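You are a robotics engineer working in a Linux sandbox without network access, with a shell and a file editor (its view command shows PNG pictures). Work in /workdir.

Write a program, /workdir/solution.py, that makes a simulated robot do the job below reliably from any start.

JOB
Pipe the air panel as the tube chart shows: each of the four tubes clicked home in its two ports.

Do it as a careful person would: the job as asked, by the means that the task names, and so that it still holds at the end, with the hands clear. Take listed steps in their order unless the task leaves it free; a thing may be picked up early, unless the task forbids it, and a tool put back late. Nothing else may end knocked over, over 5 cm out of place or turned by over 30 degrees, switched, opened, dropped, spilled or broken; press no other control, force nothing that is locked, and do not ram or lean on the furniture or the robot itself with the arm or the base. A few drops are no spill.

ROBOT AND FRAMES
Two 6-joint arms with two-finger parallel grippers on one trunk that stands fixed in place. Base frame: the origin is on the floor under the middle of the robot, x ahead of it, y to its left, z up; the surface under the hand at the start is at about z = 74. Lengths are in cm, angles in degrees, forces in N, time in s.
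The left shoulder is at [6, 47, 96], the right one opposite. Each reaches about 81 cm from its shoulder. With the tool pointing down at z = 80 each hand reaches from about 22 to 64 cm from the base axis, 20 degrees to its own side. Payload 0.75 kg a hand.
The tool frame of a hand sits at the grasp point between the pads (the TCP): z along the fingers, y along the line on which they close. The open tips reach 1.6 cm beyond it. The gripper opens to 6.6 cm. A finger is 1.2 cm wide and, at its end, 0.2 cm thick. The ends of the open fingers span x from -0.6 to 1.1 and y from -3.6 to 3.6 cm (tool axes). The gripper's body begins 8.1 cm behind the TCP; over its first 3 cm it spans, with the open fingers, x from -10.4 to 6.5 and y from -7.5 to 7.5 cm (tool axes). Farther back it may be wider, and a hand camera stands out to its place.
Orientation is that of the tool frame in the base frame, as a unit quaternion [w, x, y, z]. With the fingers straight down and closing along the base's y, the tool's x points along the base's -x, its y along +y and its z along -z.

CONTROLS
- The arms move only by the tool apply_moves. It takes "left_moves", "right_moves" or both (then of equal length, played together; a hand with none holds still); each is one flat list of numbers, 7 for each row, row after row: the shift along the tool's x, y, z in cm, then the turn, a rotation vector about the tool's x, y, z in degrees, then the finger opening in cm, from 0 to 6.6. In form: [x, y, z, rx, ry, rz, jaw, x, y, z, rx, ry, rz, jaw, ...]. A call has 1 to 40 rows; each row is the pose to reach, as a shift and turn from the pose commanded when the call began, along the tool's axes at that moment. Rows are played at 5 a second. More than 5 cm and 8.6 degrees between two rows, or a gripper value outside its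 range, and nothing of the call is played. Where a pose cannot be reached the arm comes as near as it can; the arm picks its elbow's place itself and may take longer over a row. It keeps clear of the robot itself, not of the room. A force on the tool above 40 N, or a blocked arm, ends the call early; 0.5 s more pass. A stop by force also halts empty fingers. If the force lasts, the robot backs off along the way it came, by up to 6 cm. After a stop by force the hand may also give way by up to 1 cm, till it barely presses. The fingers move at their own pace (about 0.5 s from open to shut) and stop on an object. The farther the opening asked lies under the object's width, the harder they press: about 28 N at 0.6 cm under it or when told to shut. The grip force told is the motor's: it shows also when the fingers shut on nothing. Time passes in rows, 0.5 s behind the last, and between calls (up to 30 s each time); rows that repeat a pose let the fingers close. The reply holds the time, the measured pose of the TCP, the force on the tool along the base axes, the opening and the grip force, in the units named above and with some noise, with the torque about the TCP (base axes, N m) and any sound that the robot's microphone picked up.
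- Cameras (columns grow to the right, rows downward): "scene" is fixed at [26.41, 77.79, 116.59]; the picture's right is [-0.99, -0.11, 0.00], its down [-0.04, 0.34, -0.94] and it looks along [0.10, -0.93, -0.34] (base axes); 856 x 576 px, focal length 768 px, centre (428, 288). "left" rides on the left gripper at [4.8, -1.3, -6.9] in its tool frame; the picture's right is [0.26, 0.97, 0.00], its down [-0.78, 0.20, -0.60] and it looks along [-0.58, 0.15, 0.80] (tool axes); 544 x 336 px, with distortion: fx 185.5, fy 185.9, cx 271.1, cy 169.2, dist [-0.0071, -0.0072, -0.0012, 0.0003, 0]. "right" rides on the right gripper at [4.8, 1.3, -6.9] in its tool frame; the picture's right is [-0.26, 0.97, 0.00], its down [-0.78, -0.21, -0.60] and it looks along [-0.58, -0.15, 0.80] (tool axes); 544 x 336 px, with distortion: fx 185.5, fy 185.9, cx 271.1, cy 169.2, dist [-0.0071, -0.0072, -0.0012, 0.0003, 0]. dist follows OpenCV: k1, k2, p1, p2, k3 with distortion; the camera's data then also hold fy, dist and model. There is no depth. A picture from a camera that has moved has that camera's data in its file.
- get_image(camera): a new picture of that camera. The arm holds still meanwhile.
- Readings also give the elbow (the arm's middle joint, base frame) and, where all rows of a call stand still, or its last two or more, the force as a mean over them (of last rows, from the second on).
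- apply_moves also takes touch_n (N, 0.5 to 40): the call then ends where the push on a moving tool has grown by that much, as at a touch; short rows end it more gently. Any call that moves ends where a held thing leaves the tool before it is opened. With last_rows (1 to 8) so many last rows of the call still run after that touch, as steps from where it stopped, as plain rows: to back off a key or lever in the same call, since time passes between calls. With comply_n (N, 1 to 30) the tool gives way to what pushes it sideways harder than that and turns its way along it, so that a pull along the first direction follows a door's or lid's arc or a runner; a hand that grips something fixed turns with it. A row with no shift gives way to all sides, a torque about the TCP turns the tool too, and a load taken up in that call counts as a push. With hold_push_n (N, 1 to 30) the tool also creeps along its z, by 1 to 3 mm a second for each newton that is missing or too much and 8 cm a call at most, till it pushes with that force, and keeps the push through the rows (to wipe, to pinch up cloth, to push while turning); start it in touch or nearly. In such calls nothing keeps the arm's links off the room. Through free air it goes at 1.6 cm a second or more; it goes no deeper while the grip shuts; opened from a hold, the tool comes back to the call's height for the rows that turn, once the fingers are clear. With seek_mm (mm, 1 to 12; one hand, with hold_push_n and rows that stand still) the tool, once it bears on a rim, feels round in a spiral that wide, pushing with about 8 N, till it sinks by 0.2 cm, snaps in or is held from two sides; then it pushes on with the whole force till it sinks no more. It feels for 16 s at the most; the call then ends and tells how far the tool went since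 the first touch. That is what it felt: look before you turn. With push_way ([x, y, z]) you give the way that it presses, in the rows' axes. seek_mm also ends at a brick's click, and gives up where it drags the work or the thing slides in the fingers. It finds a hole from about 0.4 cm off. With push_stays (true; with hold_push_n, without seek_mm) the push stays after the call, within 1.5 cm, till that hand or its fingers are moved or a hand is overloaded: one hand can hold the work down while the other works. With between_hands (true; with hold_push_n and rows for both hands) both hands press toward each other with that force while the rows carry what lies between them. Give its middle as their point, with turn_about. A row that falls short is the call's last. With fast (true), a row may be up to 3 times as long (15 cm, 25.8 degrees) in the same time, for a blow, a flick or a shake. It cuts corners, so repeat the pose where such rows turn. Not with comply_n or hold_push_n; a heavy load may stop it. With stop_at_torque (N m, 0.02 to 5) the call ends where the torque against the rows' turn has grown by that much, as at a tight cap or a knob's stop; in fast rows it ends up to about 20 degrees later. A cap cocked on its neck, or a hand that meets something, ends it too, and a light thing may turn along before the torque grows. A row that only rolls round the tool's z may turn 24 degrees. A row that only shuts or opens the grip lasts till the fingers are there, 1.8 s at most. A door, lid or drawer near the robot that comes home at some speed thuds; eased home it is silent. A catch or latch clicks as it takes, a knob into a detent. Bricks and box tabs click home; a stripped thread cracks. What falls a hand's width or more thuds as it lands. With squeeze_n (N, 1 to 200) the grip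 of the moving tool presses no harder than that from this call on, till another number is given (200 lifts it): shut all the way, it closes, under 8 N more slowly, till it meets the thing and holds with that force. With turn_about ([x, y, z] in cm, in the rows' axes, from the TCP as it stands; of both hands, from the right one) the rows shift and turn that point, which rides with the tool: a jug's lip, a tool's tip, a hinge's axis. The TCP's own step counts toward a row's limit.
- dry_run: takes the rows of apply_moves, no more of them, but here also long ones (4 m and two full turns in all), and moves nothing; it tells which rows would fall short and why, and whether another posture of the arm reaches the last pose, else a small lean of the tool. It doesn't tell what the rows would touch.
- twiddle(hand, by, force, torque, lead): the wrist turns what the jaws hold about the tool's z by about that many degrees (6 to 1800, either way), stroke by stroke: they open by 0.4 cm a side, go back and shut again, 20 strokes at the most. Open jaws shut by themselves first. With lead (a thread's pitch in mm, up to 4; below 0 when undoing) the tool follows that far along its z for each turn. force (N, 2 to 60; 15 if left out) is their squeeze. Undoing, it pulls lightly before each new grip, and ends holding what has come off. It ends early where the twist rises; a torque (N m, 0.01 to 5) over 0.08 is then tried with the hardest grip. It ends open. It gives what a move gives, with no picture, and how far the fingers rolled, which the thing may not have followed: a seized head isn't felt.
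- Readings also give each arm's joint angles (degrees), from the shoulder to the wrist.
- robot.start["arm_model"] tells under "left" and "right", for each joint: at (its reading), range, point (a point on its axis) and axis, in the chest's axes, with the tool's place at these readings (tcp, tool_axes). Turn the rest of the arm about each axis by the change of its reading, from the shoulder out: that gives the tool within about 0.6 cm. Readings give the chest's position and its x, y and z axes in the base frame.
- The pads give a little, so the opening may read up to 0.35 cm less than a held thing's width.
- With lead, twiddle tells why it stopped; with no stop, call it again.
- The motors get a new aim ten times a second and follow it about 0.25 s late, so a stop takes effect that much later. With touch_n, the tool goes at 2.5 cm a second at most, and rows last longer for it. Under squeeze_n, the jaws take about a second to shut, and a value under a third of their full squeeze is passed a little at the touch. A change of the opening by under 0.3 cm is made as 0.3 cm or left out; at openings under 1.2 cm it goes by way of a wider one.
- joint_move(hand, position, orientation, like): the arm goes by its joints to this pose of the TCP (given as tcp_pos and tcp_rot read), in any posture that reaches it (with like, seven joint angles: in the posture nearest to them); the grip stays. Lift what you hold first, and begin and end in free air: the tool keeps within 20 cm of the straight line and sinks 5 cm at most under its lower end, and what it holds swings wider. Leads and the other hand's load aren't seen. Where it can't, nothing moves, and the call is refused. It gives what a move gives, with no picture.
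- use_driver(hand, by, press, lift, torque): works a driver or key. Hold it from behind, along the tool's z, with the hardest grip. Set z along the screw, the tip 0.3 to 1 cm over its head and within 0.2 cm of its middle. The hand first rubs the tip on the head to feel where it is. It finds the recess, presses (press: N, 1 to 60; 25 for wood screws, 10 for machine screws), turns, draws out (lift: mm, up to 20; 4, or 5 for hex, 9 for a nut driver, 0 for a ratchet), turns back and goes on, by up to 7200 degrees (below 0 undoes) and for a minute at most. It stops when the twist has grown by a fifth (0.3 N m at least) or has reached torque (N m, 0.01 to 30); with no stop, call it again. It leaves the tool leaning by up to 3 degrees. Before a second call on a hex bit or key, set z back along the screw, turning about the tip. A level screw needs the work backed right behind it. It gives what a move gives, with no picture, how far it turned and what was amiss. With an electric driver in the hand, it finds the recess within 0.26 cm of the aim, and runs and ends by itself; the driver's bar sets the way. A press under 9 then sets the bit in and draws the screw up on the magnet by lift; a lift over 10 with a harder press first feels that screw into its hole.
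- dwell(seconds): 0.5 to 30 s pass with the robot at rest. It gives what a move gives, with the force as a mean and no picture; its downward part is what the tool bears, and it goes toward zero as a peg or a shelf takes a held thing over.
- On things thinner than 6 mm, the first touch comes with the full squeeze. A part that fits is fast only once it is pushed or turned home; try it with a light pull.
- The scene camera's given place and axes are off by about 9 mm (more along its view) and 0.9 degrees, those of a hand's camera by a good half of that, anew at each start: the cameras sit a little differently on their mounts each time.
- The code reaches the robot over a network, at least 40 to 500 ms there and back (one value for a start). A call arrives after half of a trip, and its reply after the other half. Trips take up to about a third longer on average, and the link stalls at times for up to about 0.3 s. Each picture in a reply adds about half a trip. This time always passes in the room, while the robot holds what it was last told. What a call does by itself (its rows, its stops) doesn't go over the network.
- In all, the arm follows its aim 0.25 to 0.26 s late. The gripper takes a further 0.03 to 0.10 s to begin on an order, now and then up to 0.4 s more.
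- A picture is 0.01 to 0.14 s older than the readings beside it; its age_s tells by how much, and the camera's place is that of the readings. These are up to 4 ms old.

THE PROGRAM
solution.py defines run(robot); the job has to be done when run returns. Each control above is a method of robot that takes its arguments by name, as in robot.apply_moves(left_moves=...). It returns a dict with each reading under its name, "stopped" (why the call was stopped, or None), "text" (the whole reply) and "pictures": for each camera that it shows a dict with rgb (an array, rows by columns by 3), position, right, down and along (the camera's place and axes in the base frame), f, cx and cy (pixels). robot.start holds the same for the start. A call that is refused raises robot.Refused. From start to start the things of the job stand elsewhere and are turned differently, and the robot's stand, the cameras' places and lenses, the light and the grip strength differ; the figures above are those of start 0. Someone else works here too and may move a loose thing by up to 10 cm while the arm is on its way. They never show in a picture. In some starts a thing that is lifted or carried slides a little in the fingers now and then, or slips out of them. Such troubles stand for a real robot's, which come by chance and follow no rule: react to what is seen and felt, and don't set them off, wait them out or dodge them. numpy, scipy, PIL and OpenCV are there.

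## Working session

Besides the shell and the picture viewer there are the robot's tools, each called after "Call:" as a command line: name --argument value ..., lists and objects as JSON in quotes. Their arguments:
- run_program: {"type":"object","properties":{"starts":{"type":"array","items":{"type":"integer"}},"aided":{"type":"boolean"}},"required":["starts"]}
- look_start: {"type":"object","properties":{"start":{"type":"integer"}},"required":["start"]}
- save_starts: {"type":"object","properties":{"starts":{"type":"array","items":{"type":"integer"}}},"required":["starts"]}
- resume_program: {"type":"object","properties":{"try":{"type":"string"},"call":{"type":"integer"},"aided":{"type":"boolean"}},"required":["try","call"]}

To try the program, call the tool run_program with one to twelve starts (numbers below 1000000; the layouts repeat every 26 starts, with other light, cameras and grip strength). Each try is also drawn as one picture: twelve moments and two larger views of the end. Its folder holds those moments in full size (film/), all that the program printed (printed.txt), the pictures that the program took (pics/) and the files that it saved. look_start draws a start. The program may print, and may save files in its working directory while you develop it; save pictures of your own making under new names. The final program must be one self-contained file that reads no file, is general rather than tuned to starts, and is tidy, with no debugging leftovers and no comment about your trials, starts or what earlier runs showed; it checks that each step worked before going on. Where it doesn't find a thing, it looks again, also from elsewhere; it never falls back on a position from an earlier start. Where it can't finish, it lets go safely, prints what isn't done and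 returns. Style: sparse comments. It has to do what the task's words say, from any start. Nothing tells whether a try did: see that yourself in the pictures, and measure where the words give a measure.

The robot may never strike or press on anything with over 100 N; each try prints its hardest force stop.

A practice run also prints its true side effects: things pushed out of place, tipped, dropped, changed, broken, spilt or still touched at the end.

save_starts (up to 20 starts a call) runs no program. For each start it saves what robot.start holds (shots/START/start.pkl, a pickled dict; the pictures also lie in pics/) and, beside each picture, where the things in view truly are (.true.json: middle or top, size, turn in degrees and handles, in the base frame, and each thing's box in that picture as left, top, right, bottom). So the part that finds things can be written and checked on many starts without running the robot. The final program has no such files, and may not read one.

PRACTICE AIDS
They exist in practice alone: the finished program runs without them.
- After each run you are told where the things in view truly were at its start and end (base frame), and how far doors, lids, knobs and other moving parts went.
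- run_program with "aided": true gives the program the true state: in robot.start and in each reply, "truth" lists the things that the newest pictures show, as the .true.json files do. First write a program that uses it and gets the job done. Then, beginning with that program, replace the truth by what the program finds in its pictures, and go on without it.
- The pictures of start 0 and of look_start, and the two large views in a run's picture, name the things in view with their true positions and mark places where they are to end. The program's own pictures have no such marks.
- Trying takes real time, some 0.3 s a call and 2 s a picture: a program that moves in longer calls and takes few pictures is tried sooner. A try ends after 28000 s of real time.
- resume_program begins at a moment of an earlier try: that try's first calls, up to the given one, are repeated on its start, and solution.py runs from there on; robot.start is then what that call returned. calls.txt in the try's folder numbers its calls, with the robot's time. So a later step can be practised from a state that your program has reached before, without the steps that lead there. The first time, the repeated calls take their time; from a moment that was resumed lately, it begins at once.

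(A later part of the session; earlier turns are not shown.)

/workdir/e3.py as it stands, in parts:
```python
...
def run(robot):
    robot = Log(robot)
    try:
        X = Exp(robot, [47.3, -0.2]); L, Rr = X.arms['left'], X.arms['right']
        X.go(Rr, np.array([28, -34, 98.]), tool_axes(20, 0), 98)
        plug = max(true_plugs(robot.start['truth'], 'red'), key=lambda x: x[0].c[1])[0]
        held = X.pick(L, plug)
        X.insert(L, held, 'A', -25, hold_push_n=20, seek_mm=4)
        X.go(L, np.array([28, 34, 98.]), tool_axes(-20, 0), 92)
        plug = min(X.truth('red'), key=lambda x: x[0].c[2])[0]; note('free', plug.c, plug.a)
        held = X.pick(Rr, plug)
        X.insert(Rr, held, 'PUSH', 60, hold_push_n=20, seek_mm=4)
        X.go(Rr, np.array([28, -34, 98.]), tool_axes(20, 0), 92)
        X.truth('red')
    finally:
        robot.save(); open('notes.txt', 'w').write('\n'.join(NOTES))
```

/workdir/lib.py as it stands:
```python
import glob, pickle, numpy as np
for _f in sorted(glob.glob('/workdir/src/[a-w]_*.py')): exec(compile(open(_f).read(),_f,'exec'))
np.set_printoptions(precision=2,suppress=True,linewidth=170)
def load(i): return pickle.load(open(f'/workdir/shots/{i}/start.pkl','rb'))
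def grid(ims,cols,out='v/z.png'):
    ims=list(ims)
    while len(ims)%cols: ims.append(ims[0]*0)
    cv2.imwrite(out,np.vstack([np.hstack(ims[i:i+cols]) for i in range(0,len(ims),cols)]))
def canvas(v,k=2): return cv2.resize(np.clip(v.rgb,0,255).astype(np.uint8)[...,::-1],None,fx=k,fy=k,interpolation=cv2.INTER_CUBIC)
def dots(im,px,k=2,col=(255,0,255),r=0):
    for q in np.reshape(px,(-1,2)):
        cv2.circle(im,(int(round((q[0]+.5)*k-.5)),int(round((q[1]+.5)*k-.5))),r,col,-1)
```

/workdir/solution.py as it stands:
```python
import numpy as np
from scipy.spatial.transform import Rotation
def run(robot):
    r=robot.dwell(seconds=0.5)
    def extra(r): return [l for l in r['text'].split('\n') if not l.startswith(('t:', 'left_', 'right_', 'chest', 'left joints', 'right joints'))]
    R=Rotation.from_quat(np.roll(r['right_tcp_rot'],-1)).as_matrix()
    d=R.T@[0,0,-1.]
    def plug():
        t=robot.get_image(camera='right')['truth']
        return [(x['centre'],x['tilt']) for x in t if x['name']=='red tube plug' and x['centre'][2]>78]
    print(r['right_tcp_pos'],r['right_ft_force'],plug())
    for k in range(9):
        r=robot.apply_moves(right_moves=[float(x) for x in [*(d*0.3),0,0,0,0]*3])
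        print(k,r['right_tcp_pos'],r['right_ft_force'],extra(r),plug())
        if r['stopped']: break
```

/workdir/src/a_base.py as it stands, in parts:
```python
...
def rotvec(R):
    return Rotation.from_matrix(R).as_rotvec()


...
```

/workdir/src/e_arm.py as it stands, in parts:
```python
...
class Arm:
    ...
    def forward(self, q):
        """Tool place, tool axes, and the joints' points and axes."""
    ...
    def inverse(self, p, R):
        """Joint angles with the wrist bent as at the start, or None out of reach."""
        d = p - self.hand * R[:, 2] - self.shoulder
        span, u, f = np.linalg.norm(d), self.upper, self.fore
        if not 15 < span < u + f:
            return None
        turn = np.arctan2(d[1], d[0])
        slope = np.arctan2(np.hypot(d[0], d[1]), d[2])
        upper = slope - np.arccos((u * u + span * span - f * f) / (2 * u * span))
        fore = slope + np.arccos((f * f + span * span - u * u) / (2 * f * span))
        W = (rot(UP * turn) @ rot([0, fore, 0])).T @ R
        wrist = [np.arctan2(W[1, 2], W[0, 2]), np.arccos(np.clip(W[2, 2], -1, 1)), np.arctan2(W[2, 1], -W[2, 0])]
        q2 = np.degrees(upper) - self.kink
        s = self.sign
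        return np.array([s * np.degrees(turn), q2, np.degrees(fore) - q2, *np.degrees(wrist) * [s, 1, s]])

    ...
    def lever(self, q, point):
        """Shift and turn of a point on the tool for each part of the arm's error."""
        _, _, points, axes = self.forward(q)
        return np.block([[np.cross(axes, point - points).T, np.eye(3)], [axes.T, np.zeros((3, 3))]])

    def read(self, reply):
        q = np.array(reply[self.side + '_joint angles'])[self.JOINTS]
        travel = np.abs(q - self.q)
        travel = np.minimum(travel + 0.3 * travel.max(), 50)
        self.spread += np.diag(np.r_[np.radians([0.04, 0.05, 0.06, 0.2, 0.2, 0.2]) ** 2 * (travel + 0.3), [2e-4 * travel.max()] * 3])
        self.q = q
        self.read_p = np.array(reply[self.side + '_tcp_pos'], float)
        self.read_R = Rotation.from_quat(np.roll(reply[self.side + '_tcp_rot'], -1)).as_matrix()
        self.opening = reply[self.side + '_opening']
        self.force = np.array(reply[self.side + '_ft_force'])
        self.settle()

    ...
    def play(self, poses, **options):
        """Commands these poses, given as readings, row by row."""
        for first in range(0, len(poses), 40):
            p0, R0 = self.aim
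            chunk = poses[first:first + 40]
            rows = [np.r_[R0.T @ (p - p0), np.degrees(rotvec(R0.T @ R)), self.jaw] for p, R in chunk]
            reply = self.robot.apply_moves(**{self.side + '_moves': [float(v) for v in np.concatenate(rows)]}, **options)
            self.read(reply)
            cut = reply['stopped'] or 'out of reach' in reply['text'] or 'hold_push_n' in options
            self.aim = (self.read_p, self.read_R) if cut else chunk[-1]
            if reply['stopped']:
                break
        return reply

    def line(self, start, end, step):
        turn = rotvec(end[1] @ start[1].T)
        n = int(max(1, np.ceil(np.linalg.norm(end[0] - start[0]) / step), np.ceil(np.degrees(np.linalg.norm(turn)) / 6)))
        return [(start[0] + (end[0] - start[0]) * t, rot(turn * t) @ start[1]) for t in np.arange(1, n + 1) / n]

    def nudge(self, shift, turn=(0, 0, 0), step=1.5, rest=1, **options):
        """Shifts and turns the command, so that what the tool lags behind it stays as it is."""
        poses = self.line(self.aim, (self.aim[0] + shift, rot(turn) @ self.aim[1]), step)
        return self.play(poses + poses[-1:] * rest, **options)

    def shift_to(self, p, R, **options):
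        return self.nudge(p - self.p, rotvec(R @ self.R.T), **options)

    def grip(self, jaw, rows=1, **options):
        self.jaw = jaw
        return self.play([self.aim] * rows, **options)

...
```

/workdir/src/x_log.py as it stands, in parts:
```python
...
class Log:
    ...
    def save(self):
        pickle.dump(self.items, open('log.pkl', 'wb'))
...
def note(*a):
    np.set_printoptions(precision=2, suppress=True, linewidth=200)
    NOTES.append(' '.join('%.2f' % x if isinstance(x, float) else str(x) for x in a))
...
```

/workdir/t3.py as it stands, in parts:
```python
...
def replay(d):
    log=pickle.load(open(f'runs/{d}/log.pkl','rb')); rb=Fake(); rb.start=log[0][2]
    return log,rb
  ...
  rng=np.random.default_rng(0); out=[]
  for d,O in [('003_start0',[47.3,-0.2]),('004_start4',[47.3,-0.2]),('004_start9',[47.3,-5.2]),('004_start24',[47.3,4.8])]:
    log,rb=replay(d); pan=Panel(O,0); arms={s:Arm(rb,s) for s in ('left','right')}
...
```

Call:
resume_program --try "005_start0" --call 49 --aided true

```text
start 0: the program ran to its end; ended at 117 s after 20 calls; force stops 0; side effects: red tube b is still touched; red tube is still touched; picture: runs/006_start0/film.png
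truly, at the start (base frame, cm): blue air tube middle [34.1, -13.1, 74.4]; blue tube plug middle [33.2, 3.2, 74.7], turned 11.0 degrees; blue tube plug middle [35.0, -29.5, 74.7], turned 11.0 degrees; yellow air tube middle [29.2, 4.8, 74.6]; yellow tube plug middle [33.4, 20.6, 74.7], turned -7.0 degrees; yellow tube plug middle [24.8, -11.0, 74.8], turned 78.0 degrees; red air tube middle [38.2, -6.0, 74.4]; red tube plug middle [38.3, 10.4, 74.7], turned 5.0 degrees; red tube plug middle [38.1, -22.4, 74.7], turned 3.0 degrees; green air tube middle [26.5, -5.5, 74.4]; green tube plug middle [27.1, 10.9, 74.7], turned 57.0 degrees; green tube plug middle [25.3, -21.9, 74.7], turned 6.0 degrees; magnet ring middle [28.5, -44.5, 74.4], turned -90.0 degrees; stepped seal middle [38.5, -44.5, 74.5], turned -90.0 degrees; cylinder barrel middle [50.0, -44.5, 78.8], turned -90.0 degrees; service box middle [40.5, 47.5, 75.8], turned -90.0 degrees
truly, at the end (base frame, cm): blue air tube middle [34.1, -13.2, 74.4]; blue tube plug middle [33.2, 3.2, 74.7], turned 5.0 degrees; blue tube plug middle [34.9, -29.5, 74.8], turned -176.0 degrees; yellow air tube middle [29.2, 4.8, 74.6]; yellow tube plug middle [33.4, 20.6, 74.7], turned -7.0 degrees; yellow tube plug middle [24.8, -11.0, 74.8], turned 78.0 degrees; red air tube middle [54.6, -6.4, 80.4]; red tube plug middle [52.1, 2.9, 75.2], turned 177.0 degrees; red tube plug middle [55.8, -2.9, 80.6], turned 61.0 degrees; green air tube middle [26.5, -5.5, 74.4]; green tube plug middle [27.1, 10.9, 74.7], turned 57.0 degrees; green tube plug middle [25.3, -21.9, 74.7], turned 6.0 degrees; tube chart middle [72.1, 4.6, 87.3], turned -92.0 degrees; service box middle [40.5, 47.5, 75.8], turned -90.0 degrees; grease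 tin middle [28.5, 66.0, 76.1], turned -82.0 degrees; seal jar middle [37.5, 66.0, 76.8], turned -82.0 degrees
[55.55, -3.28, 82.35] [-2.9, -3.7, 3.0] [([55.7, -3.0, 80.7], 2)]
0 [55.54, -3.28, 82.35] [-4.8, -3.7, 3.6] [] [([55.7, -3.0, 80.7], 2)]
1 [55.56, -3.26, 82.35] [-9.0, -8.6, 6.6] [] [([55.7, -3.0, 80.7], 2)]
2 [55.58, -3.23, 82.34] [-10.4, -9.3, 8.0] [] [([55.7, -2.9, 80.7], 3)]
3 [55.58, -3.2, 82.35] [-11.9, -11.6, 10.1] [] [([55.7, -2.9, 80.7], 3)]
4 [55.6, -3.19, 82.34] [-15.6, -14.3, 13.0] [] [([55.8, -2.9, 80.7], 3)]
5 [55.62, -3.17, 82.32] [-16.7, -16.6, 17.1] [] [([55.8, -2.9, 80.6], 3)]
6 [55.67, -3.06, 82.21] [-15.2, -13.8, 15.9] [] [([55.8, -2.9, 80.6], 3)]
7 [55.81, -2.9, 82.01] [-13.0, -10.6, 15.5] [] [([55.8, -2.9, 80.6], 3)]
8 [55.83, -2.82, 81.94] [-13.2, -11.5, 15.4] [] [([55.8, -2.9, 80.6], 3)]
```

```bash
cd /workdir; cat > stiff.py <<'EOF'
from t3 import *
rows=[]
for d in ['005_start0','003_start0','004_start4','004_start9','004_start24']:
    log,rb=replay(d); arms={s:Arm(rb,s) for s in ('left','right')}
    for n,kw,r in log[1:]:
        if n!='apply_moves': continue
        for s,a in arms.items():
            if s+'_moves' not in kw: continue
            m=np.reshape(kw[s+'_moves'],(-1,7))[-1]; p0,R0=a.aim
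            aim=(p0+R0@m[:3],R0@rot(np.radians(m[3:6])))
            a.read(r)
            cut=r['stopped'] or 'out of reach' in r['text'] or 'hold_push_n' in kw
            a.aim=(a.read_p,a.read_R) if cut else aim
            if cut: continue
            qc=a.inverse(*aim); qm=a.inverse(a.read_p,a.read_R)
            if qc is None or qm is None or np.abs(qm-a.q).max()>3: continue
            J=a.lever(a.q,a.read_p)[:,:6]
            W=np.r_[np.array(r[s+'_ft_force'])/100,r[s+'_moment']]
            rows.append(np.r_[qc-qm,-J.T@W])
rows=np.array(rows); print(len(rows))
for j in range(6):
    x,y=np.radians(rows[:,j]),rows[:,6+j]
    A=np.c_[x,np.ones(len(x))]; k=np.linalg.lstsq(A,y,rcond=None)[0]
    print(j,'k',k,'corr %.2f'%np.corrcoef(x,y)[0,1],'dq mean/sd/max',np.array([rows[:,j].mean(),rows[:,j].std(),np.abs(rows[:,j]).max()]),'tau sd %.2f'%y.std(),'res %.2f'%(y-A@k).std())
EOF
python3 stiff.py
```

```text
161
0 k [19.4   0.02] corr 0.32 dq mean/sd/max [-0.11  0.29  0.72] tau sd 0.30 res 0.29
1 k [20.21  0.02] corr 0.38 dq mean/sd/max [-0.21  0.68  1.93] tau sd 0.63 res 0.59
2 k [36.84  0.05] corr 0.45 dq mean/sd/max [0.01 0.65 2.27] tau sd 0.93 res 0.83
3 k [ 0.56 -0.01] corr 0.06 dq mean/sd/max [-0.04  0.74  4.55] tau sd 0.13 res 0.13
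4 k [11.66  0.04] corr 0.16 dq mean/sd/max [-0.05  0.49  1.94] tau sd 0.63 res 0.62
5 k [0.79 0.  ] corr 0.25 dq mean/sd/max [0.05 0.74 4.47] tau sd 0.04 res 0.04
```

```bash
cd /workdir; cat > stiff2.py <<'EOF'
from t3 import *
log,rb=replay('005_start0'); a=Arm(rb,'right'); a.read(log[49][2])
J=a.lever(a.q,a.read_p)[:,:6]; J[:3]/=100
for Kp in ([43,265,227,10.4,37.1,10.4],[100,100,100,30,30,30]):
    C=J@np.diag(1/np.array(Kp,float))@J.T
    print('point contact, force per cm down',np.linalg.solve(C[:3,:3],[0,0,.01]),'clamped',np.linalg.solve(C,[0,0,.01,0,0,0]))
    e=C@[0,0,-20,0,0,0]; print('offset for 20 N',e[:3]*100,np.degrees(e[3:]))
EOF
python3 stiff2.py
```

```text
point contact, force per cm down [-11.92 -11.16   9.62] clamped [-12.35  -9.82  16.87  -2.83   1.79  -0.54]
offset for 20 N [-1.37 -1.65 -5.68] [-8.68  0.62  2.17]
point contact, force per cm down [-6.37 -6.4   4.62] clamped [ 9.6   2.38 15.12 -5.87  6.86  3.02]
offset for 20 N [ -2.78  -3.04 -12.37] [-10.38   8.36  -1.02]
```

```bash
cd /workdir; cat > e4.py <<'EOF'
def run(robot):
    robot = Log(robot)
    try:
        import pickle
        robot.start = pickle.loads(START)
        a = Arm(robot, 'right')
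        r = robot.dwell(seconds=0.5); a.read(r); a.jaw = 0
        a.aim = (a.read_p, a.read_R); p0, R0 = a.aim
        def plug():
            t=robot.get_image(camera='right')['truth']
            return [(x['centre'],x['tilt']) for x in t if x['name']=='red tube plug' and x['centre'][2]>78]
        Kp = np.array([43,265,227,10.4,37.1,10.4])
        for F in (4, 8, 12, 16, 20, 24, 28, 32, 36, 0):
            J = a.lever(a.q, a.read_p + a.read_R @ [0.2, 0, 1.36])[:, :6]; J[:3] /= 100
            dq = np.degrees(J.T @ [0, 0, -F, 0, 0, 0] / Kp)
            f0 = a.forward(a.q); f1 = a.forward(a.q + dq)
            aim = (a.read_p + f1[0] - f0[0], f1[1] @ f0[1].T @ a.read_R)
            poses = a.line(a.aim, aim, 1.0)
            r = a.play(poses + poses[-1:] * 3)
            note(F, a.read_p - p0, np.degrees(rotvec(a.read_R @ R0.T)), r['right_mean force'], r['right_moment'], extra(r), plug())
            if r['stopped']: break
    finally:
        robot.save(); print('\n'.join(NOTES))
EOF
cat > mk.sh <<'EOF'
#!/bin/bash
# mk.sh exp.py [run-dir]  -> solution.py (dev build; embeds the start of that run for resumes)
cat src/[a-x]_*.py > solution.py
if [ -n "$2" ]; then python3 - "$2" >> solution.py <<'PY'
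import pickle,sys,zlib,base64
s=pickle.load(open(f'runs/{sys.argv[1]}/log.pkl','rb'))[0][2]
s['pictures'].pop('scene')
print('import zlib, base64\nSTART = zlib.decompress(base64.b64decode(%r))'%base64.b64encode(zlib.compress(pickle.dumps(s))))
PY
fi
cat $1 >> solution.py
EOF
chmod +x mk.sh; ./mk.sh e4.py 005_start0; ls -la solution.py
```

```text
-rw-r--r-- 1 agent agent 972414 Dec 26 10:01 solution.py
```

Call:
resume_program --try "005_start0" --call 49 --aided true

```text
start 0: the program ran to its end; ended at 112 s after 13 calls; force stops 0; side effects: red tube is still touched; picture: runs/007_start0/film.png
truly, at the start (base frame, cm): blue air tube middle [34.1, -13.1, 74.4]; blue tube plug middle [33.2, 3.2, 74.7], turned 11.0 degrees; blue tube plug middle [35.0, -29.5, 74.7], turned 11.0 degrees; yellow air tube middle [29.2, 4.8, 74.6]; yellow tube plug middle [33.4, 20.6, 74.7], turned -7.0 degrees; yellow tube plug middle [24.8, -11.0, 74.8], turned 78.0 degrees; red air tube middle [38.2, -6.0, 74.4]; red tube plug middle [38.3, 10.4, 74.7], turned 5.0 degrees; red tube plug middle [38.1, -22.4, 74.7], turned 3.0 degrees; green air tube middle [26.5, -5.5, 74.4]; green tube plug middle [27.1, 10.9, 74.7], turned 57.0 degrees; green tube plug middle [25.3, -21.9, 74.7], turned 6.0 degrees; magnet ring middle [28.5, -44.5, 74.4], turned -90.0 degrees; stepped seal middle [38.5, -44.5, 74.5], turned -90.0 degrees; cylinder barrel middle [50.0, -44.5, 78.8], turned -90.0 degrees; service box middle [40.5, 47.5, 75.8], turned -90.0 degrees
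truly, at the end (base frame, cm): blue air tube middle [34.1, -13.2, 74.4]; blue tube plug middle [33.2, 3.2, 74.7], turned 5.0 degrees; blue tube plug middle [34.9, -29.5, 74.8], turned -176.0 degrees; yellow air tube middle [29.2, 4.8, 74.6]; yellow tube plug middle [33.4, 20.6, 74.7], turned -7.0 degrees; yellow tube plug middle [24.8, -11.0, 74.8], turned 78.0 degrees; red air tube middle [54.0, -6.7, 80.5]; red tube plug middle [52.0, 2.6, 75.2], turned 178.0 degrees; red tube plug middle [55.7, -3.0, 80.6], turned 43.0 degrees; green air tube middle [26.5, -5.5, 74.4]; green tube plug middle [27.1, 10.9, 74.7], turned 57.0 degrees; green tube plug middle [25.3, -21.9, 74.7], turned 6.0 degrees; tube chart middle [72.1, 4.6, 87.3], turned -92.0 degrees; service box middle [40.5, 47.5, 75.8], turned -90.0 degrees; grease tin middle [28.5, 66.0, 76.1], turned -82.0 degrees; seal jar middle [37.5, 66.0, 76.8], turned -82.0 degrees
4 [-0.05  0.01  0.01] [-0.61 -0.32  0.3 ] [2.77, 3.3, 4.2] [0.24, 0.0, -0.04] [] [([55.7, -3.0, 80.7], 2)]
8 [-0.12  0.06  0.  ] [-2.2  -1.38  1.24] [1.99, 3.06, 8.17] [0.35, -0.03, 0.03] [] [([55.7, -2.9, 80.6], 3)]
12 [-0.27  0.03 -0.04] [-4.71 -2.75  2.44] [4.46, 5.24, 10.81] [0.41, 0.05, 0.08] [] [([55.6, -3.0, 80.6], 3)]
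16 [-0.36 -0.06 -0.1 ] [-7.59 -4.92  3.93] [7.14, 7.48, 12.71] [0.44, 0.25, 0.08] [] [([55.6, -3.0, 80.6], 4)]
20 [-0.48 -0.31 -0.45] [-11.46  -7.49   6.26] [4.31, 4.12, 15.67] [0.32, 0.32, 0.1] [] [([55.6, -3.0, 80.6], 4)]
24 [-0.98 -1.16 -1.84] [-16.67  -9.98   9.96] [-7.11, -7.06, 23.68] [-0.07, 0.03, 0.0] ['stopped in row 5 (right hand): the held thing left the tool; the commanded pose is now the measured one'] [([55.7, -3.0, 80.6], 1)]
```

```bash
cd /workdir; sed -i 's/for F in (4, 8, 12, 16, 20, 24, 28, 32, 36, 0)/for F in (0, -2, -4, -6, -8, -10, -12, -14)/' e4.py; sed -i "s/if r\['stopped'\]: break/if r['stopped'] or (a.read_p - p0)[2] > 1.5: break/" e4.py; ./mk.sh e4.py 005_start0
```

```text
(no output)
```

Call:
resume_program --try "005_start0" --call 49 --aided true

```text
start 0: the program ran to its end; ended at 116 s after 17 calls; force stops 0; side effects: red tube b is still touched; red tube is still touched; picture: runs/008_start0/film.png
truly, at the start (base frame, cm): blue air tube middle [34.1, -13.1, 74.4]; blue tube plug middle [33.2, 3.2, 74.7], turned 11.0 degrees; blue tube plug middle [35.0, -29.5, 74.7], turned 11.0 degrees; yellow air tube middle [29.2, 4.8, 74.6]; yellow tube plug middle [33.4, 20.6, 74.7], turned -7.0 degrees; yellow tube plug middle [24.8, -11.0, 74.8], turned 78.0 degrees; red air tube middle [38.2, -6.0, 74.4]; red tube plug middle [38.3, 10.4, 74.7], turned 5.0 degrees; red tube plug middle [38.1, -22.4, 74.7], turned 3.0 degrees; green air tube middle [26.5, -5.5, 74.4]; green tube plug middle [27.1, 10.9, 74.7], turned 57.0 degrees; green tube plug middle [25.3, -21.9, 74.7], turned 6.0 degrees; magnet ring middle [28.5, -44.5, 74.4], turned -90.0 degrees; stepped seal middle [38.5, -44.5, 74.5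], turned -90.0 degrees; cylinder barrel middle [50.0, -44.5, 78.8], turned -90.0 degrees; service box middle [40.5, 47.5, 75.8], turned -90.0 degrees
truly, at the end (base frame, cm): blue air tube middle [34.1, -13.2, 74.4]; blue tube plug middle [33.2, 3.2, 74.7], turned 5.0 degrees; blue tube plug middle [34.9, -29.5, 74.8], turned -176.0 degrees; yellow air tube middle [29.2, 4.8, 74.6]; yellow tube plug middle [33.4, 20.6, 74.7], turned -7.0 degrees; yellow tube plug middle [24.8, -11.0, 74.8], turned 78.0 degrees; red air tube middle [54.6, -6.6, 80.3]; red tube plug middle [52.1, 2.9, 75.2], turned 177.0 degrees; red tube plug middle [55.8, -3.0, 80.7], turned 59.0 degrees; green air tube middle [26.5, -5.5, 74.4]; green tube plug middle [27.1, 10.9, 74.7], turned 57.0 degrees; green tube plug middle [25.3, -21.9, 74.7], turned 6.0 degrees; tube chart middle [72.1, 4.6, 87.3], turned -92.0 degrees; service box middle [40.5, 47.5, 75.8], turned -90.0 degrees; grease tin middle [28.5, 66.0, 76.1], turned -82.0 degrees; seal jar middle [37.5, 66.0, 76.8], turned -82.0 degrees
0 [-0.01 -0.01  0.  ] [ 0.02  0.08 -0.14] [-1.95, -2.45, 2.65] [-0.05, 0.05, 0.01] [] [([55.7, -3.0, 80.7], 2)]
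-2 [-0.01 -0.01  0.01] [ 0.08  0.29 -0.19] [-0.33, -0.27, -1.12] [0.08, -0.11, -0.06] [] [([55.7, -3.0, 80.7], 2)]
-4 [ 0.01 -0.02  0.01] [ 0.2   0.62 -0.47] [-1.93, -2.43, -2.88] [-0.17, -0.08, -0.03] [] [([55.8, -3.0, 80.7], 2)]
-6 [ 0.04 -0.05  0.03] [ 1.01  1.36 -1.27] [-1.72, -2.55, -6.07] [-0.11, -0.05, 0.0] [] [([55.8, -3.0, 80.7], 2)]
-8 [ 0.06 -0.07  0.04] [ 2.14  2.19 -2.16] [-3.33, -3.77, -8.31] [-0.31, -0.1, -0.04] [] [([55.8, -3.0, 80.7], 3)]
-10 [ 0.08 -0.09  0.07] [ 3.22  2.98 -2.97] [-4.59, -4.5, -11.54] [-0.41, -0.26, -0.06] [] [([55.8, -3.0, 80.7], 3)]
-12 [ 0.11 -0.1   0.09] [ 4.12  3.89 -3.78] [-5.64, -5.29, -13.7] [-0.56, -0.32, -0.04] [] [([55.8, -3.0, 80.7], 4)]
-14 [ 0.15 -0.08  0.22] [ 5.87  5.1  -4.76] [-4.73, -5.36, -15.79] [-0.53, -0.3, -0.07] [] [([55.8, -3.0, 80.7], 4)]
```

```bash
cd /workdir; python3 - <<'EOF'
import pickle,collections
for d in ['005_start0','007_start0','008_start0']:
    log=pickle.load(open(f'runs/{d}/log.pkl','rb'))
    for i,(n,kw,r) in enumerate(log):
        ex=[l for l in r.get('text','').split('\n') if not l.startswith(('t:', 'left_', 'right_', 'chest', 'left joints', 'right joints'))]
        if ex and (n!='get_image' or i in(50,51)): print(d,i,n,[e[:150] for e in ex])
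EOF
```

```text
005_start0 4 apply_moves ['left hand out of reach, approached as far as the arm can: row 4 (row 4: joint 2 at its end (1 is at the shoulder); short by 1.2 cm and 0.0 degrees)']
005_start0 6 apply_moves ['left hand out of reach, approached as far as the arm can: row 2 (row 2: joint 2 at its end (1 is at the shoulder); short by 1.0 cm and 0.0 degrees)']
005_start0 8 apply_moves ['left hand out of reach, approached as far as the arm can: row 2 (row 2: joint 2 at its end (1 is at the shoulder); short by 0.8 cm and 0.0 degrees)']
005_start0 22 apply_moves ['the left tool went since the first touch: [0.59, -0.14, -0.57]', 'stopped in row 10 (left hand): it sank and bears again, or is held from two sides; the commanded pose is now the measured one']
005_start0 49 apply_moves ['the right tool went since the first touch: [0.12, 0.12, -0.55]', 'stopped in row 10 (right hand): it sank and bears again, or is held from two sides; the commanded pose is now the measured one']
005_start0 50 get_image ['taken']
005_start0 51 get_image ['taken']
007_start0 0 start ['the right tool went since the first touch: [0.12, 0.12, -0.55]', 'stopped in row 10 (right hand): it sank and bears again, or is held from two sides; the commanded pose is now the measured one']
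007_start0 12 apply_moves ['stopped in row 5 (right hand): the held thing left the tool; the commanded pose is now the measured one']
008_start0 0 start ['the right tool went since the first touch: [0.12, 0.12, -0.55]', 'stopped in row 10 (right hand): it sank and bears again, or is held from two sides; the commanded pose is now the measured one']
```

View /workdir/runs/005_start0/film.png

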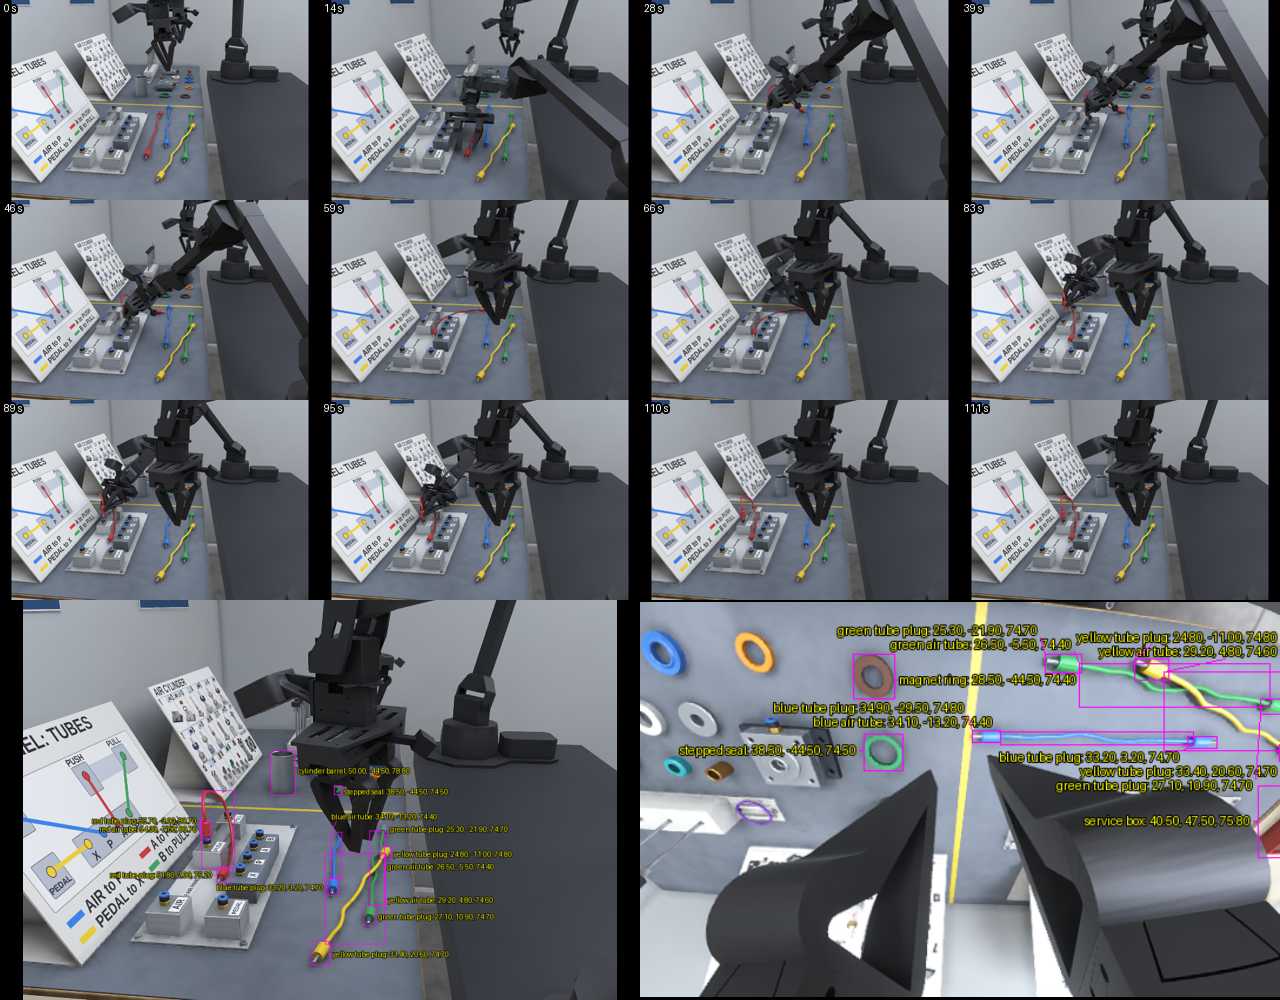

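```bash
cd /workdir; cat > e4.py <<'EOF'
def run(robot):
    robot = Log(robot)
    try:
        import pickle
        robot.start = pickle.loads(START)
        a = Arm(robot, 'right')
        r = robot.dwell(seconds=0.5); a.read(r); a.jaw = 2.6
        a.aim = (a.read_p, a.read_R); p0, R0 = a.aim
        def plug():
            t=robot.get_image(camera='right')['truth']
            return [(x['centre'],x['tilt'],x['yaw'],x['foot_top_z']) for x in t if x['name']=='red tube plug' and x['centre'][2]>78]
        note(plug())
        a.nudge(3 * UP)
        for _ in range(2): a.shift_to(p0 + 2.7 * UP, R0); note(a.p - p0)
        a.grip(0.55, 3); note(a.opening, plug())
        Kp = np.array([43,265,227,10.4,37.1,10.4])
        a.nudge(-0.8 * UP); note(a.p - p0, a.force, plug())
        p1, R1 = a.read_p, a.read_R; q1 = a.q
        for F in (5, 10, 15, 20, 25, 30, 35, 0):
            J = a.lever(q1, p1 + R1 @ [0.82, 0, 1.64])[:, :6]; J[:3] /= 100
            dq = np.degrees(J.T @ [0, 0, -F, 0, 0, 0] / (Kp * [1, .7, .7, 1, 1.3, 1]))
            f0 = a.forward(q1); f1 = a.forward(q1 + dq)
            aim = (p1 + f1[0] - f0[0], f1[1] @ f0[1].T @ R1)
            poses = a.line(a.aim, aim, 1.0)
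            r = a.play(poses + poses[-1:] * 3)
            note(F, a.read_p - p0, np.degrees(rotvec(a.read_R @ R0.T)), r['right_mean force'], r['right_moment'], extra(r), plug())
            if r['stopped']: break
    finally:
        robot.save(); print('\n'.join(NOTES))
EOF
./mk.sh e4.py 005_start0
```

```text
(no output)
```

Call:
resume_program --try "005_start0" --call 52 --aided true

```text
start 0: the program ran to its end; ended at 126 s after 21 calls; force stops 1, the hardest at 45 N; side effects: red tube is still touched; picture: runs/009_start0/film.png
truly, at the start (base frame, cm): blue air tube middle [34.1, -13.1, 74.4]; blue tube plug middle [33.2, 3.2, 74.7], turned 11.0 degrees; blue tube plug middle [35.0, -29.5, 74.7], turned 11.0 degrees; yellow air tube middle [29.2, 4.8, 74.6]; yellow tube plug middle [33.4, 20.6, 74.7], turned -7.0 degrees; yellow tube plug middle [24.8, -11.0, 74.8], turned 78.0 degrees; red air tube middle [38.2, -6.0, 74.4]; red tube plug middle [38.3, 10.4, 74.7], turned 5.0 degrees; red tube plug middle [38.1, -22.4, 74.7], turned 3.0 degrees; green air tube middle [26.5, -5.5, 74.4]; green tube plug middle [27.1, 10.9, 74.7], turned 57.0 degrees; green tube plug middle [25.3, -21.9, 74.7], turned 6.0 degrees; magnet ring middle [28.5, -44.5, 74.4], turned -90.0 degrees; stepped seal middle [38.5, -44.5, 74.5], turned -90.0 degrees; cylinder barrel middle [50.0, -44.5, 78.8], turned -90.0 degrees; service box middle [40.5, 47.5, 75.8], turned -90.0 degrees
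truly, at the end (base frame, cm): blue air tube middle [34.1, -13.2, 74.4]; blue tube plug middle [33.2, 3.2, 74.7], turned 5.0 degrees; blue tube plug middle [34.9, -29.5, 74.8], turned -176.0 degrees; yellow air tube middle [29.2, 4.8, 74.6]; yellow tube plug middle [33.4, 20.6, 74.7], turned -7.0 degrees; yellow tube plug middle [24.8, -11.0, 74.8], turned 78.0 degrees; red air tube middle [54.6, -7.6, 82.1]; red tube plug middle [50.6, -1.1, 75.2], turned 179.0 degrees; red tube plug middle [55.6, -3.0, 80.2], turned 68.0 degrees; green air tube middle [26.5, -5.5, 74.4]; green tube plug middle [27.1, 10.9, 74.7], turned 57.0 degrees; green tube plug middle [25.3, -21.9, 74.7], turned 6.0 degrees; tube chart middle [72.1, 4.6, 87.3], turned -92.0 degrees; service box middle [40.5, 47.5, 75.8], turned -90.0 degrees; grease tin middle [28.5, 66.0, 76.1], turned -82.0 degrees; seal jar middle [37.5, 66.0, 76.8], turned -82.0 degrees
[([55.7, -3.0, 80.7], 1, 61.0, [78.6, 82.7])]
[-0.08 -0.08  2.48]
[-0.15  0.08  2.71]
0.57 [([55.7, -3.0, 80.7], 1, 61.0, [78.7, 82.7])]
[-0.02  0.13  2.99] [-0.8  0.8 -1.8] [([55.7, -3.0, 80.8], 1, 61.0, [78.8, 82.8])]
5 [-0.09 -0.08  2.57] [-1.31 -1.9   0.8 ] [0.25, 0.41, 4.48] [0.07, -0.01, 0.07] [] [([55.7, -3.0, 80.8], 1, 61.0, [78.8, 82.8])]
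10 [-0.34 -0.09  2.12] [-2.05 -2.07  1.73] [0.5, 1.22, 10.34] [0.06, -0.01, -0.11] [] [([55.6, -3.0, 80.7], 2, 62.0, [78.7, 82.8])]
15 [-0.42 -0.15  2.  ] [-3.06 -3.    2.56] [1.57, 2.24, 17.23] [0.16, -0.09, -0.03] [] [([55.6, -3.0, 80.6], 3, 63.0, [78.6, 82.7])]
20 [-0.52 -0.29  1.57] [-4.39 -3.47  3.22] [1.37, 2.59, 23.59] [0.23, -0.09, -0.03] ['heard: snap'] [([55.6, -3.0, 80.2], 3, 68.0, [78.2, 82.3])]
25 [-0.6  -0.27  1.56] [-5.16 -4.13  3.66] [0.7, 1.64, 33.78] [0.36, -0.06, 0.03] [] [([55.6, -3.0, 80.2], 4, 69.0, [78.2, 82.3])]
30 [-0.56 -0.24  1.62] [-5.34 -4.67  4.  ] [1.15, 3.02, 40.3] [0.05, -0.04, -0.07] ['stops so far: 1, the hardest at 45 N', 'stopped in row 4 (right hand): the force on the tool passed its limit at 45 N (the readings are from after the stop); the commanded pose is now the measured one'] [([55.6, -3.0, 80.2], 3, 68.0, [78.2, 82.3])]
```

```bash
cd /workdir; cat > fric.py <<'EOF'
from t3 import *
for d in ['005_start0','004_start4','004_start9','004_start24']:
    log,rb=replay(d); arms={s:Arm(rb,s) for s in ('left','right')}
    print(d)
    for i,(n,kw,r) in enumerate(log):
        if n!='apply_moves': continue
        for s,a in arms.items():
            if s+'_moves' not in kw: continue
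            M=np.reshape(kw[s+'_moves'],(-1,7)); p0,R0=a.aim
            poses=[a.aim]+[(p0+R0@m[:3],R0@rot(np.radians(m[3:6]))) for m in M]; aim=poses[-1]
            q0=a.inverse(a.read_p,a.read_R); a.read(r)
            cut=r['stopped'] or 'out of reach' in r['text'] or 'hold_push_n' in kw
            a.aim=(a.read_p,a.read_R) if cut else aim
            if cut: continue
            Q=[a.inverse(*p) for p in poses]; qm=a.inverse(a.read_p,a.read_R)
            if any(q is None for q in Q) or qm is None or np.abs(qm-a.q).max()>3: continue
            last=Q[-1]-Q[max(0,len(Q)-5)]
            if d in('005_start0','004_start4'): print(i,s[0],'last',' '.join('%6.1f'%x for x in last),' moved',' '.join('%6.2f'%x for x in np.clip(qm-q0,-9,9)),' lag',' '.join('%5.2f'%x for x in Q[-1]-qm))
EOF
python3 fric.py
```

```text
005_start0
1 r last   -5.8   -4.0    7.7   -0.2   -3.7  -11.0  moved  -9.00  -9.00   9.00  -0.20  -9.00  -9.00  lag -0.33 -0.31  0.38 -0.37 -0.05 -0.17
2 l last    0.0    1.2   12.0    2.9  -12.0    6.1  moved   7.53   9.00  -9.00  -9.00   9.00  -9.00  lag  0.13  0.89  1.06  0.28 -0.43  0.44
9 l last    0.0    0.0    0.0    0.0    0.0    0.0  moved   0.07  -0.20   0.61  -0.13  -0.38   0.41  lag -0.07  0.20 -0.61  0.13  0.38 -0.41
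10 l last    0.0   -4.6    1.4   -0.3    2.9   -1.3  moved   0.19  -3.45   1.58  -0.10   2.70  -0.51  lag -0.26 -0.91 -0.81 -0.08  0.61 -1.17
12 l last   -2.0    0.7    1.0   -3.7   -8.4    8.5  moved   1.80  -9.00   9.00  -9.00  -9.00   9.00  lag -0.72 -0.26 -0.08  0.49 -0.63 -0.44
14 l last   -0.7    1.9   -1.1   -0.4   -0.4    0.5  moved  -0.82   1.04   0.28  -1.93  -0.79   1.94  lag -0.62  0.65 -1.44  2.01 -0.24 -1.92
16 l last   -0.0    1.3   -1.1    0.7   -0.2   -0.3  moved   0.04   1.46  -1.26   1.07   0.13  -0.19  lag -0.68  0.50 -1.28  1.66 -0.55 -2.03
18 l last   -0.9    0.0   -3.4   17.9    1.2  -17.7  moved  -0.88   0.00  -3.44   9.00   0.82  -9.00  lag -0.68  0.54 -1.24  1.12 -0.12 -1.33
20 l last   -0.2   -0.2    0.1   -0.7    0.0    1.1  moved  -0.25   0.04  -0.10  -0.42   0.07   0.42  lag -0.66  0.31 -1.00  0.85 -0.18 -0.62
25 l last    0.0    0.0    0.0    0.0    0.0    0.0  moved  -0.01  -0.05   0.07   0.35  -0.11   0.13  lag  0.01  0.05 -0.07 -0.35  0.11 -0.13
26 l last    1.5   -6.0    5.6    0.6    1.3    0.3  moved   1.62  -7.03   7.38  -0.01   1.34   0.49  lag  0.39 -1.02  0.25  0.16  0.45  0.06
28 l last    2.1   -6.5    3.2    4.0    3.2   -3.5  moved   4.74  -9.00   9.00   8.25   6.54  -6.38  lag  0.32 -0.59 -0.05  0.35  0.38 -0.58
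30 l last  -16.4   -8.7    5.2   13.0    7.0  -24.3  moved  -9.00  -9.00   9.00   9.00   9.00  -9.00  lag  0.46  0.20  0.11 -0.99  0.36  1.11
32 r last   -0.0    7.5    2.1   -0.2   -9.4   -1.6  moved  -1.78   9.00  -9.00   9.00   9.00   3.23  lag -0.40 -0.14  1.01 -0.38 -0.49 -0.55
34 r last   -0.4    3.9   -0.7   -0.7   -3.2   -1.1  moved  -0.41   3.74   0.08  -0.58  -3.36  -1.46  lag -0.40 -0.02  0.26 -0.49 -0.33 -0.22
36 r last    0.0    1.6    0.0   -0.2   -3.3    0.2  moved  -0.02   1.59  -0.07  -0.20  -3.20   0.03  lag -0.37 -0.03  0.37 -0.51 -0.41 -0.03
38 r last    0.3   -0.7    0.9   -0.4   -1.2   -0.2  moved  -0.02  -0.28   0.44   0.03  -0.56  -0.30  lag -0.07 -0.47  0.87 -0.97 -1.03  0.12
39 r last    0.0    0.0    0.0    0.0    0.0    0.0  moved   0.63  -0.06  -0.06   0.12  -0.26   0.10  lag -0.70 -0.40  0.93 -1.09 -0.77  0.02
40 r last    0.0   -4.8    0.5   -0.0    4.3    0.6  moved  -0.22  -3.64   0.57  -0.84   3.65   0.31  lag -0.48 -1.59  0.89 -0.28 -0.17  0.30
42 r last    3.0    3.0   -2.5    7.7   -8.7   -9.2  moved   6.06  -3.29   2.45   9.00  -9.00  -9.00  lag -0.01 -0.05 -0.11  1.45  0.04 -1.95
44 r last   -0.7    3.0   -0.3   16.7    2.3  -17.2  moved  -0.42   3.15  -0.73   9.00   2.12  -9.00  lag -0.33 -0.22  0.32  2.36  0.20 -2.59
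46 r last   -0.2    0.2   -0.6   -4.0   -0.8    4.2  moved  -0.04   0.18  -0.33  -2.35  -0.87   2.55  lag -0.51 -0.15  0.02  0.75  0.29 -0.93
52 r last    0.0    0.0    0.0    0.0    0.0    0.0  moved  -0.02  -0.01   0.02   0.14   0.09  -0.01  lag  0.02  0.01 -0.02 -0.14 -0.09  0.01
53 r last   -1.4   -6.3    7.5    1.1    1.4   -2.2  moved  -1.54  -7.36   9.00   1.86   1.65  -3.22  lag -0.27 -1.06  0.38 -0.09  0.10 -0.15
55 r last   -2.1   -7.3    5.7   -4.7    1.3    3.9  moved  -4.47  -9.00   9.00  -8.22   3.07   5.71  lag -0.27 -0.64  0.32  0.02 -0.01  0.03
57 r last    5.5   -5.5    3.2  -11.5    4.0   19.9  moved   0.93  -9.00   9.00  -9.00   9.00   9.00  lag  0.61  0.15  0.05 -0.49  0.50  0.70
004_start4
1 l last   -0.4   10.7    1.6  -17.8  -28.8    2.3  moved   0.99   9.00   3.79  -9.00  -9.00  -3.26  lag -0.23  0.54  0.14 -1.13 -0.50  0.96
2 l last    0.0    0.0    0.0    0.0    0.0    0.0  moved  -0.05   0.14   0.01  -0.22  -0.19  -0.11  lag -0.17  0.39  0.13 -0.90 -0.31  1.07
4 l last    0.0    0.0    0.0    0.0    0.0    0.0  moved  -0.03   0.06   0.01  -0.78   0.02   0.93  lag -0.14  0.34  0.12 -0.12 -0.33  0.14
6 l last    0.0    0.0    0.0    0.0    0.0    0.0  moved   0.00   0.08  -0.11   0.07   0.17  -0.09  lag -0.14  0.25  0.23 -0.19 -0.51  0.23
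8 l last    0.0    0.0    0.0    0.0    0.0    0.0  moved  -0.02   0.04  -0.03   0.23  -0.00  -0.02  lag -0.12  0.21  0.27 -0.42 -0.50  0.25
10 l last    0.0    0.0    0.0    0.0    0.0    0.0  moved  -0.03  -0.01   0.06   0.22  -0.09  -0.13  lag -0.10  0.22  0.21 -0.63 -0.41  0.38
12 l last    1.4    6.9   -8.3   -1.6    9.1   -7.9  moved   2.79   9.00  -9.00   9.00   9.00  -9.00  lag  0.12  0.03  0.34  0.03 -0.29 -0.15
14 l last   -0.9   -4.1    8.2    3.3  -12.0    4.5  moved  -2.93  -9.00   9.00   9.00  -9.00   9.00  lag -0.25 -1.55  1.09  0.16 -0.54  0.40
16 l last   -0.0   -4.7   -1.5   -0.0    6.2   -0.0  moved  -0.01  -4.94  -0.23  -0.16   5.72   0.25  lag -0.26 -1.28 -0.17  0.32 -0.11  0.16
17 l last    3.2   -3.1   10.2   -2.4   -0.6   -0.6  moved   7.92  -9.00   9.00  -8.63  -2.70  -4.99  lag  0.27 -0.68  0.44  0.05  0.07 -0.34
19 l last   -1.2   -2.2    4.9    3.3  -10.3    2.7  moved  -3.77  -7.73   9.00   8.76  -9.00   8.78  lag -0.26 -0.73  0.90  0.36 -0.68  0.10
21 l last   -0.0   -7.4   -1.7   -0.0    9.1    0.0  moved  -0.14  -7.51  -0.55  -0.00   8.57   0.11  lag -0.16 -0.64 -0.28  0.32 -0.11  0.01
22 l last    2.6   17.7  -30.0   -2.0   20.0   -4.7  moved   9.00   9.00  -9.00  -5.85   9.00  -7.94  lag  0.25  0.29 -0.13  0.09  0.11 -0.26
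24 l last   -0.4   -3.5    7.9    1.5  -12.2    5.3  moved  -1.57  -9.00   9.00   5.87  -9.00   9.00  lag -0.14 -1.23  0.73  0.28 -0.34  0.34
26 l last   -0.0   -4.9   -1.5   -0.0    6.3    0.0  moved  -0.10  -4.99  -0.21   0.07   5.71  -0.13  lag -0.06 -1.13 -0.51  0.21  0.28  0.48
27 l last   -2.6   -1.4    6.7   -4.5    0.4   -5.5  moved  -8.91  -7.95   9.00  -9.00   4.74  -9.00  lag -0.22 -0.96  0.85 -0.27 -0.28 -0.18
29 l last   -1.6   -2.2    5.0    3.8  -10.3    2.1  moved  -5.42  -8.00   9.00   9.00  -9.00   7.71  lag -0.22 -0.69  0.61 -0.21 -0.14  0.45
31 l last    0.0   -6.7   -1.7    0.0    8.4   -0.0  moved  -0.10  -6.58  -0.85  -0.05   8.05   0.10  lag -0.10 -0.80 -0.26 -0.14  0.23  0.35
32 l last   -5.8   -8.4   -3.0    0.0   11.2   16.2  moved  -9.00  -9.00   0.63   0.47   9.00   9.00  lag -0.08 -0.17 -0.89 -0.42  0.30  0.83
33 r last   -2.1    8.1    4.9  -18.0  -30.2    1.8  moved  -2.18   9.00   8.47  -9.00  -9.00  -4.72  lag -0.14  0.46  0.51 -1.18 -0.37  1.06
34 r last    0.0    0.0    0.0    0.0    0.0    0.0  moved  -0.02   0.06   0.05  -0.19  -0.21   0.02  lag -0.12  0.41  0.47 -1.00 -0.16  1.03
36 r last    0.0    0.0    0.0    0.0    0.0    0.0  moved  -0.01  -0.05   0.32  -0.88  -0.27   1.04  lag -0.11  0.45  0.15 -0.12  0.11 -0.01
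38 r last    0.0    0.0    0.0    0.0    0.0    0.0  moved  -0.00   0.15  -0.13   0.70   0.18  -0.38  lag -0.10  0.30  0.28 -0.82 -0.07  0.37
40 r last    0.0    0.0    0.0    0.0    0.0    0.0  moved  -0.00  -0.02   0.15  -0.79   0.13   0.15  lag -0.10  0.32  0.14 -0.03 -0.20  0.23
42 r last    0.0    0.0    0.0    0.0    0.0    0.0  moved  -0.03   0.06  -0.01   0.29  -0.50  -0.22  lag -0.07  0.26  0.15 -0.33  0.30  0.45
44 r last    1.1    3.2    0.8   -2.4    3.9   -6.2  moved  -2.04   9.00   3.36   9.00   9.00  -9.00  lag  0.33  0.46  0.72 -0.57  0.04  0.18
46 r last   -1.6   -2.2    4.7    4.9   -9.7    1.6  moved  -4.67  -5.89   9.00   9.00  -9.00   6.82  lag -0.34 -1.03  0.98 -0.39 -0.64  0.50
48 r last    0.0   -6.5   -1.3    0.1    7.8   -0.1  moved  -0.03  -6.67   0.00  -0.01   7.02   0.09  lag -0.28 -0.87 -0.35 -0.29  0.16  0.29
49 r last    8.1   10.4  -14.9   -1.1   13.7    0.0  moved   9.00   9.00  -9.00  -6.73   9.00   6.43  lag  0.17  0.50 -0.58  0.25  0.37 -0.23
51 r last   -0.5   -2.6    6.1    2.1  -11.3    4.6  moved  -1.89  -7.67   9.00   7.06  -9.00   9.00  lag -0.31 -0.86  0.50  0.50 -0.19  0.08
53 r last   -0.0   -5.6   -1.4   -0.0    7.1    0.0  moved   0.01  -5.53  -0.50  -0.05   6.60   0.02  lag -0.36 -0.97 -0.44  0.52  0.28  0.07
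54 r last   -2.1   -1.1    7.1   -4.6   -0.0   -4.3  moved  -7.34  -7.38   9.00  -9.00   3.88  -9.00  lag -0.30 -0.69  0.83 -0.16 -0.15 -0.25
56 r last   -2.0   -2.0    4.5    4.4   -9.9    0.9  moved  -6.43  -7.95   9.00   9.00  -9.00   5.16  lag -0.40 -0.21  0.35  0.15  0.11  0.07
58 r last   -0.0   -8.5   -2.0   -0.0   10.4   -0.0  moved   0.02  -8.23  -1.16   0.02   9.00  -0.01  lag -0.44 -0.44 -0.48  0.12  0.44  0.07
59 r last    2.2   16.2  -26.4   -2.9   17.7   -5.1  moved   8.08   9.00  -9.00  -9.00   9.00  -8.12  lag  0.35 -0.04  0.41 -0.06 -0.35  0.00
61 r last   -0.7   -3.1    6.8    2.8  -11.6    4.3  moved  -1.96  -9.00   9.00   8.69  -9.00   9.00  lag -0.39 -1.19  0.85  0.43 -0.46  0.12
63 r last   -0.0   -5.2   -1.4    0.0    6.6   -0.0  moved   0.01  -5.40  -0.26   0.06   6.27   0.04  lag -0.44 -1.01 -0.31  0.37 -0.09  0.04
64 r last   -9.5  -15.1    4.7    0.2    9.9   12.7  moved  -9.00  -9.00   9.00   1.50   9.00   9.00  lag -0.13 -0.35  0.13 -0.29  0.30  0.60
004_start9
004_start24
```

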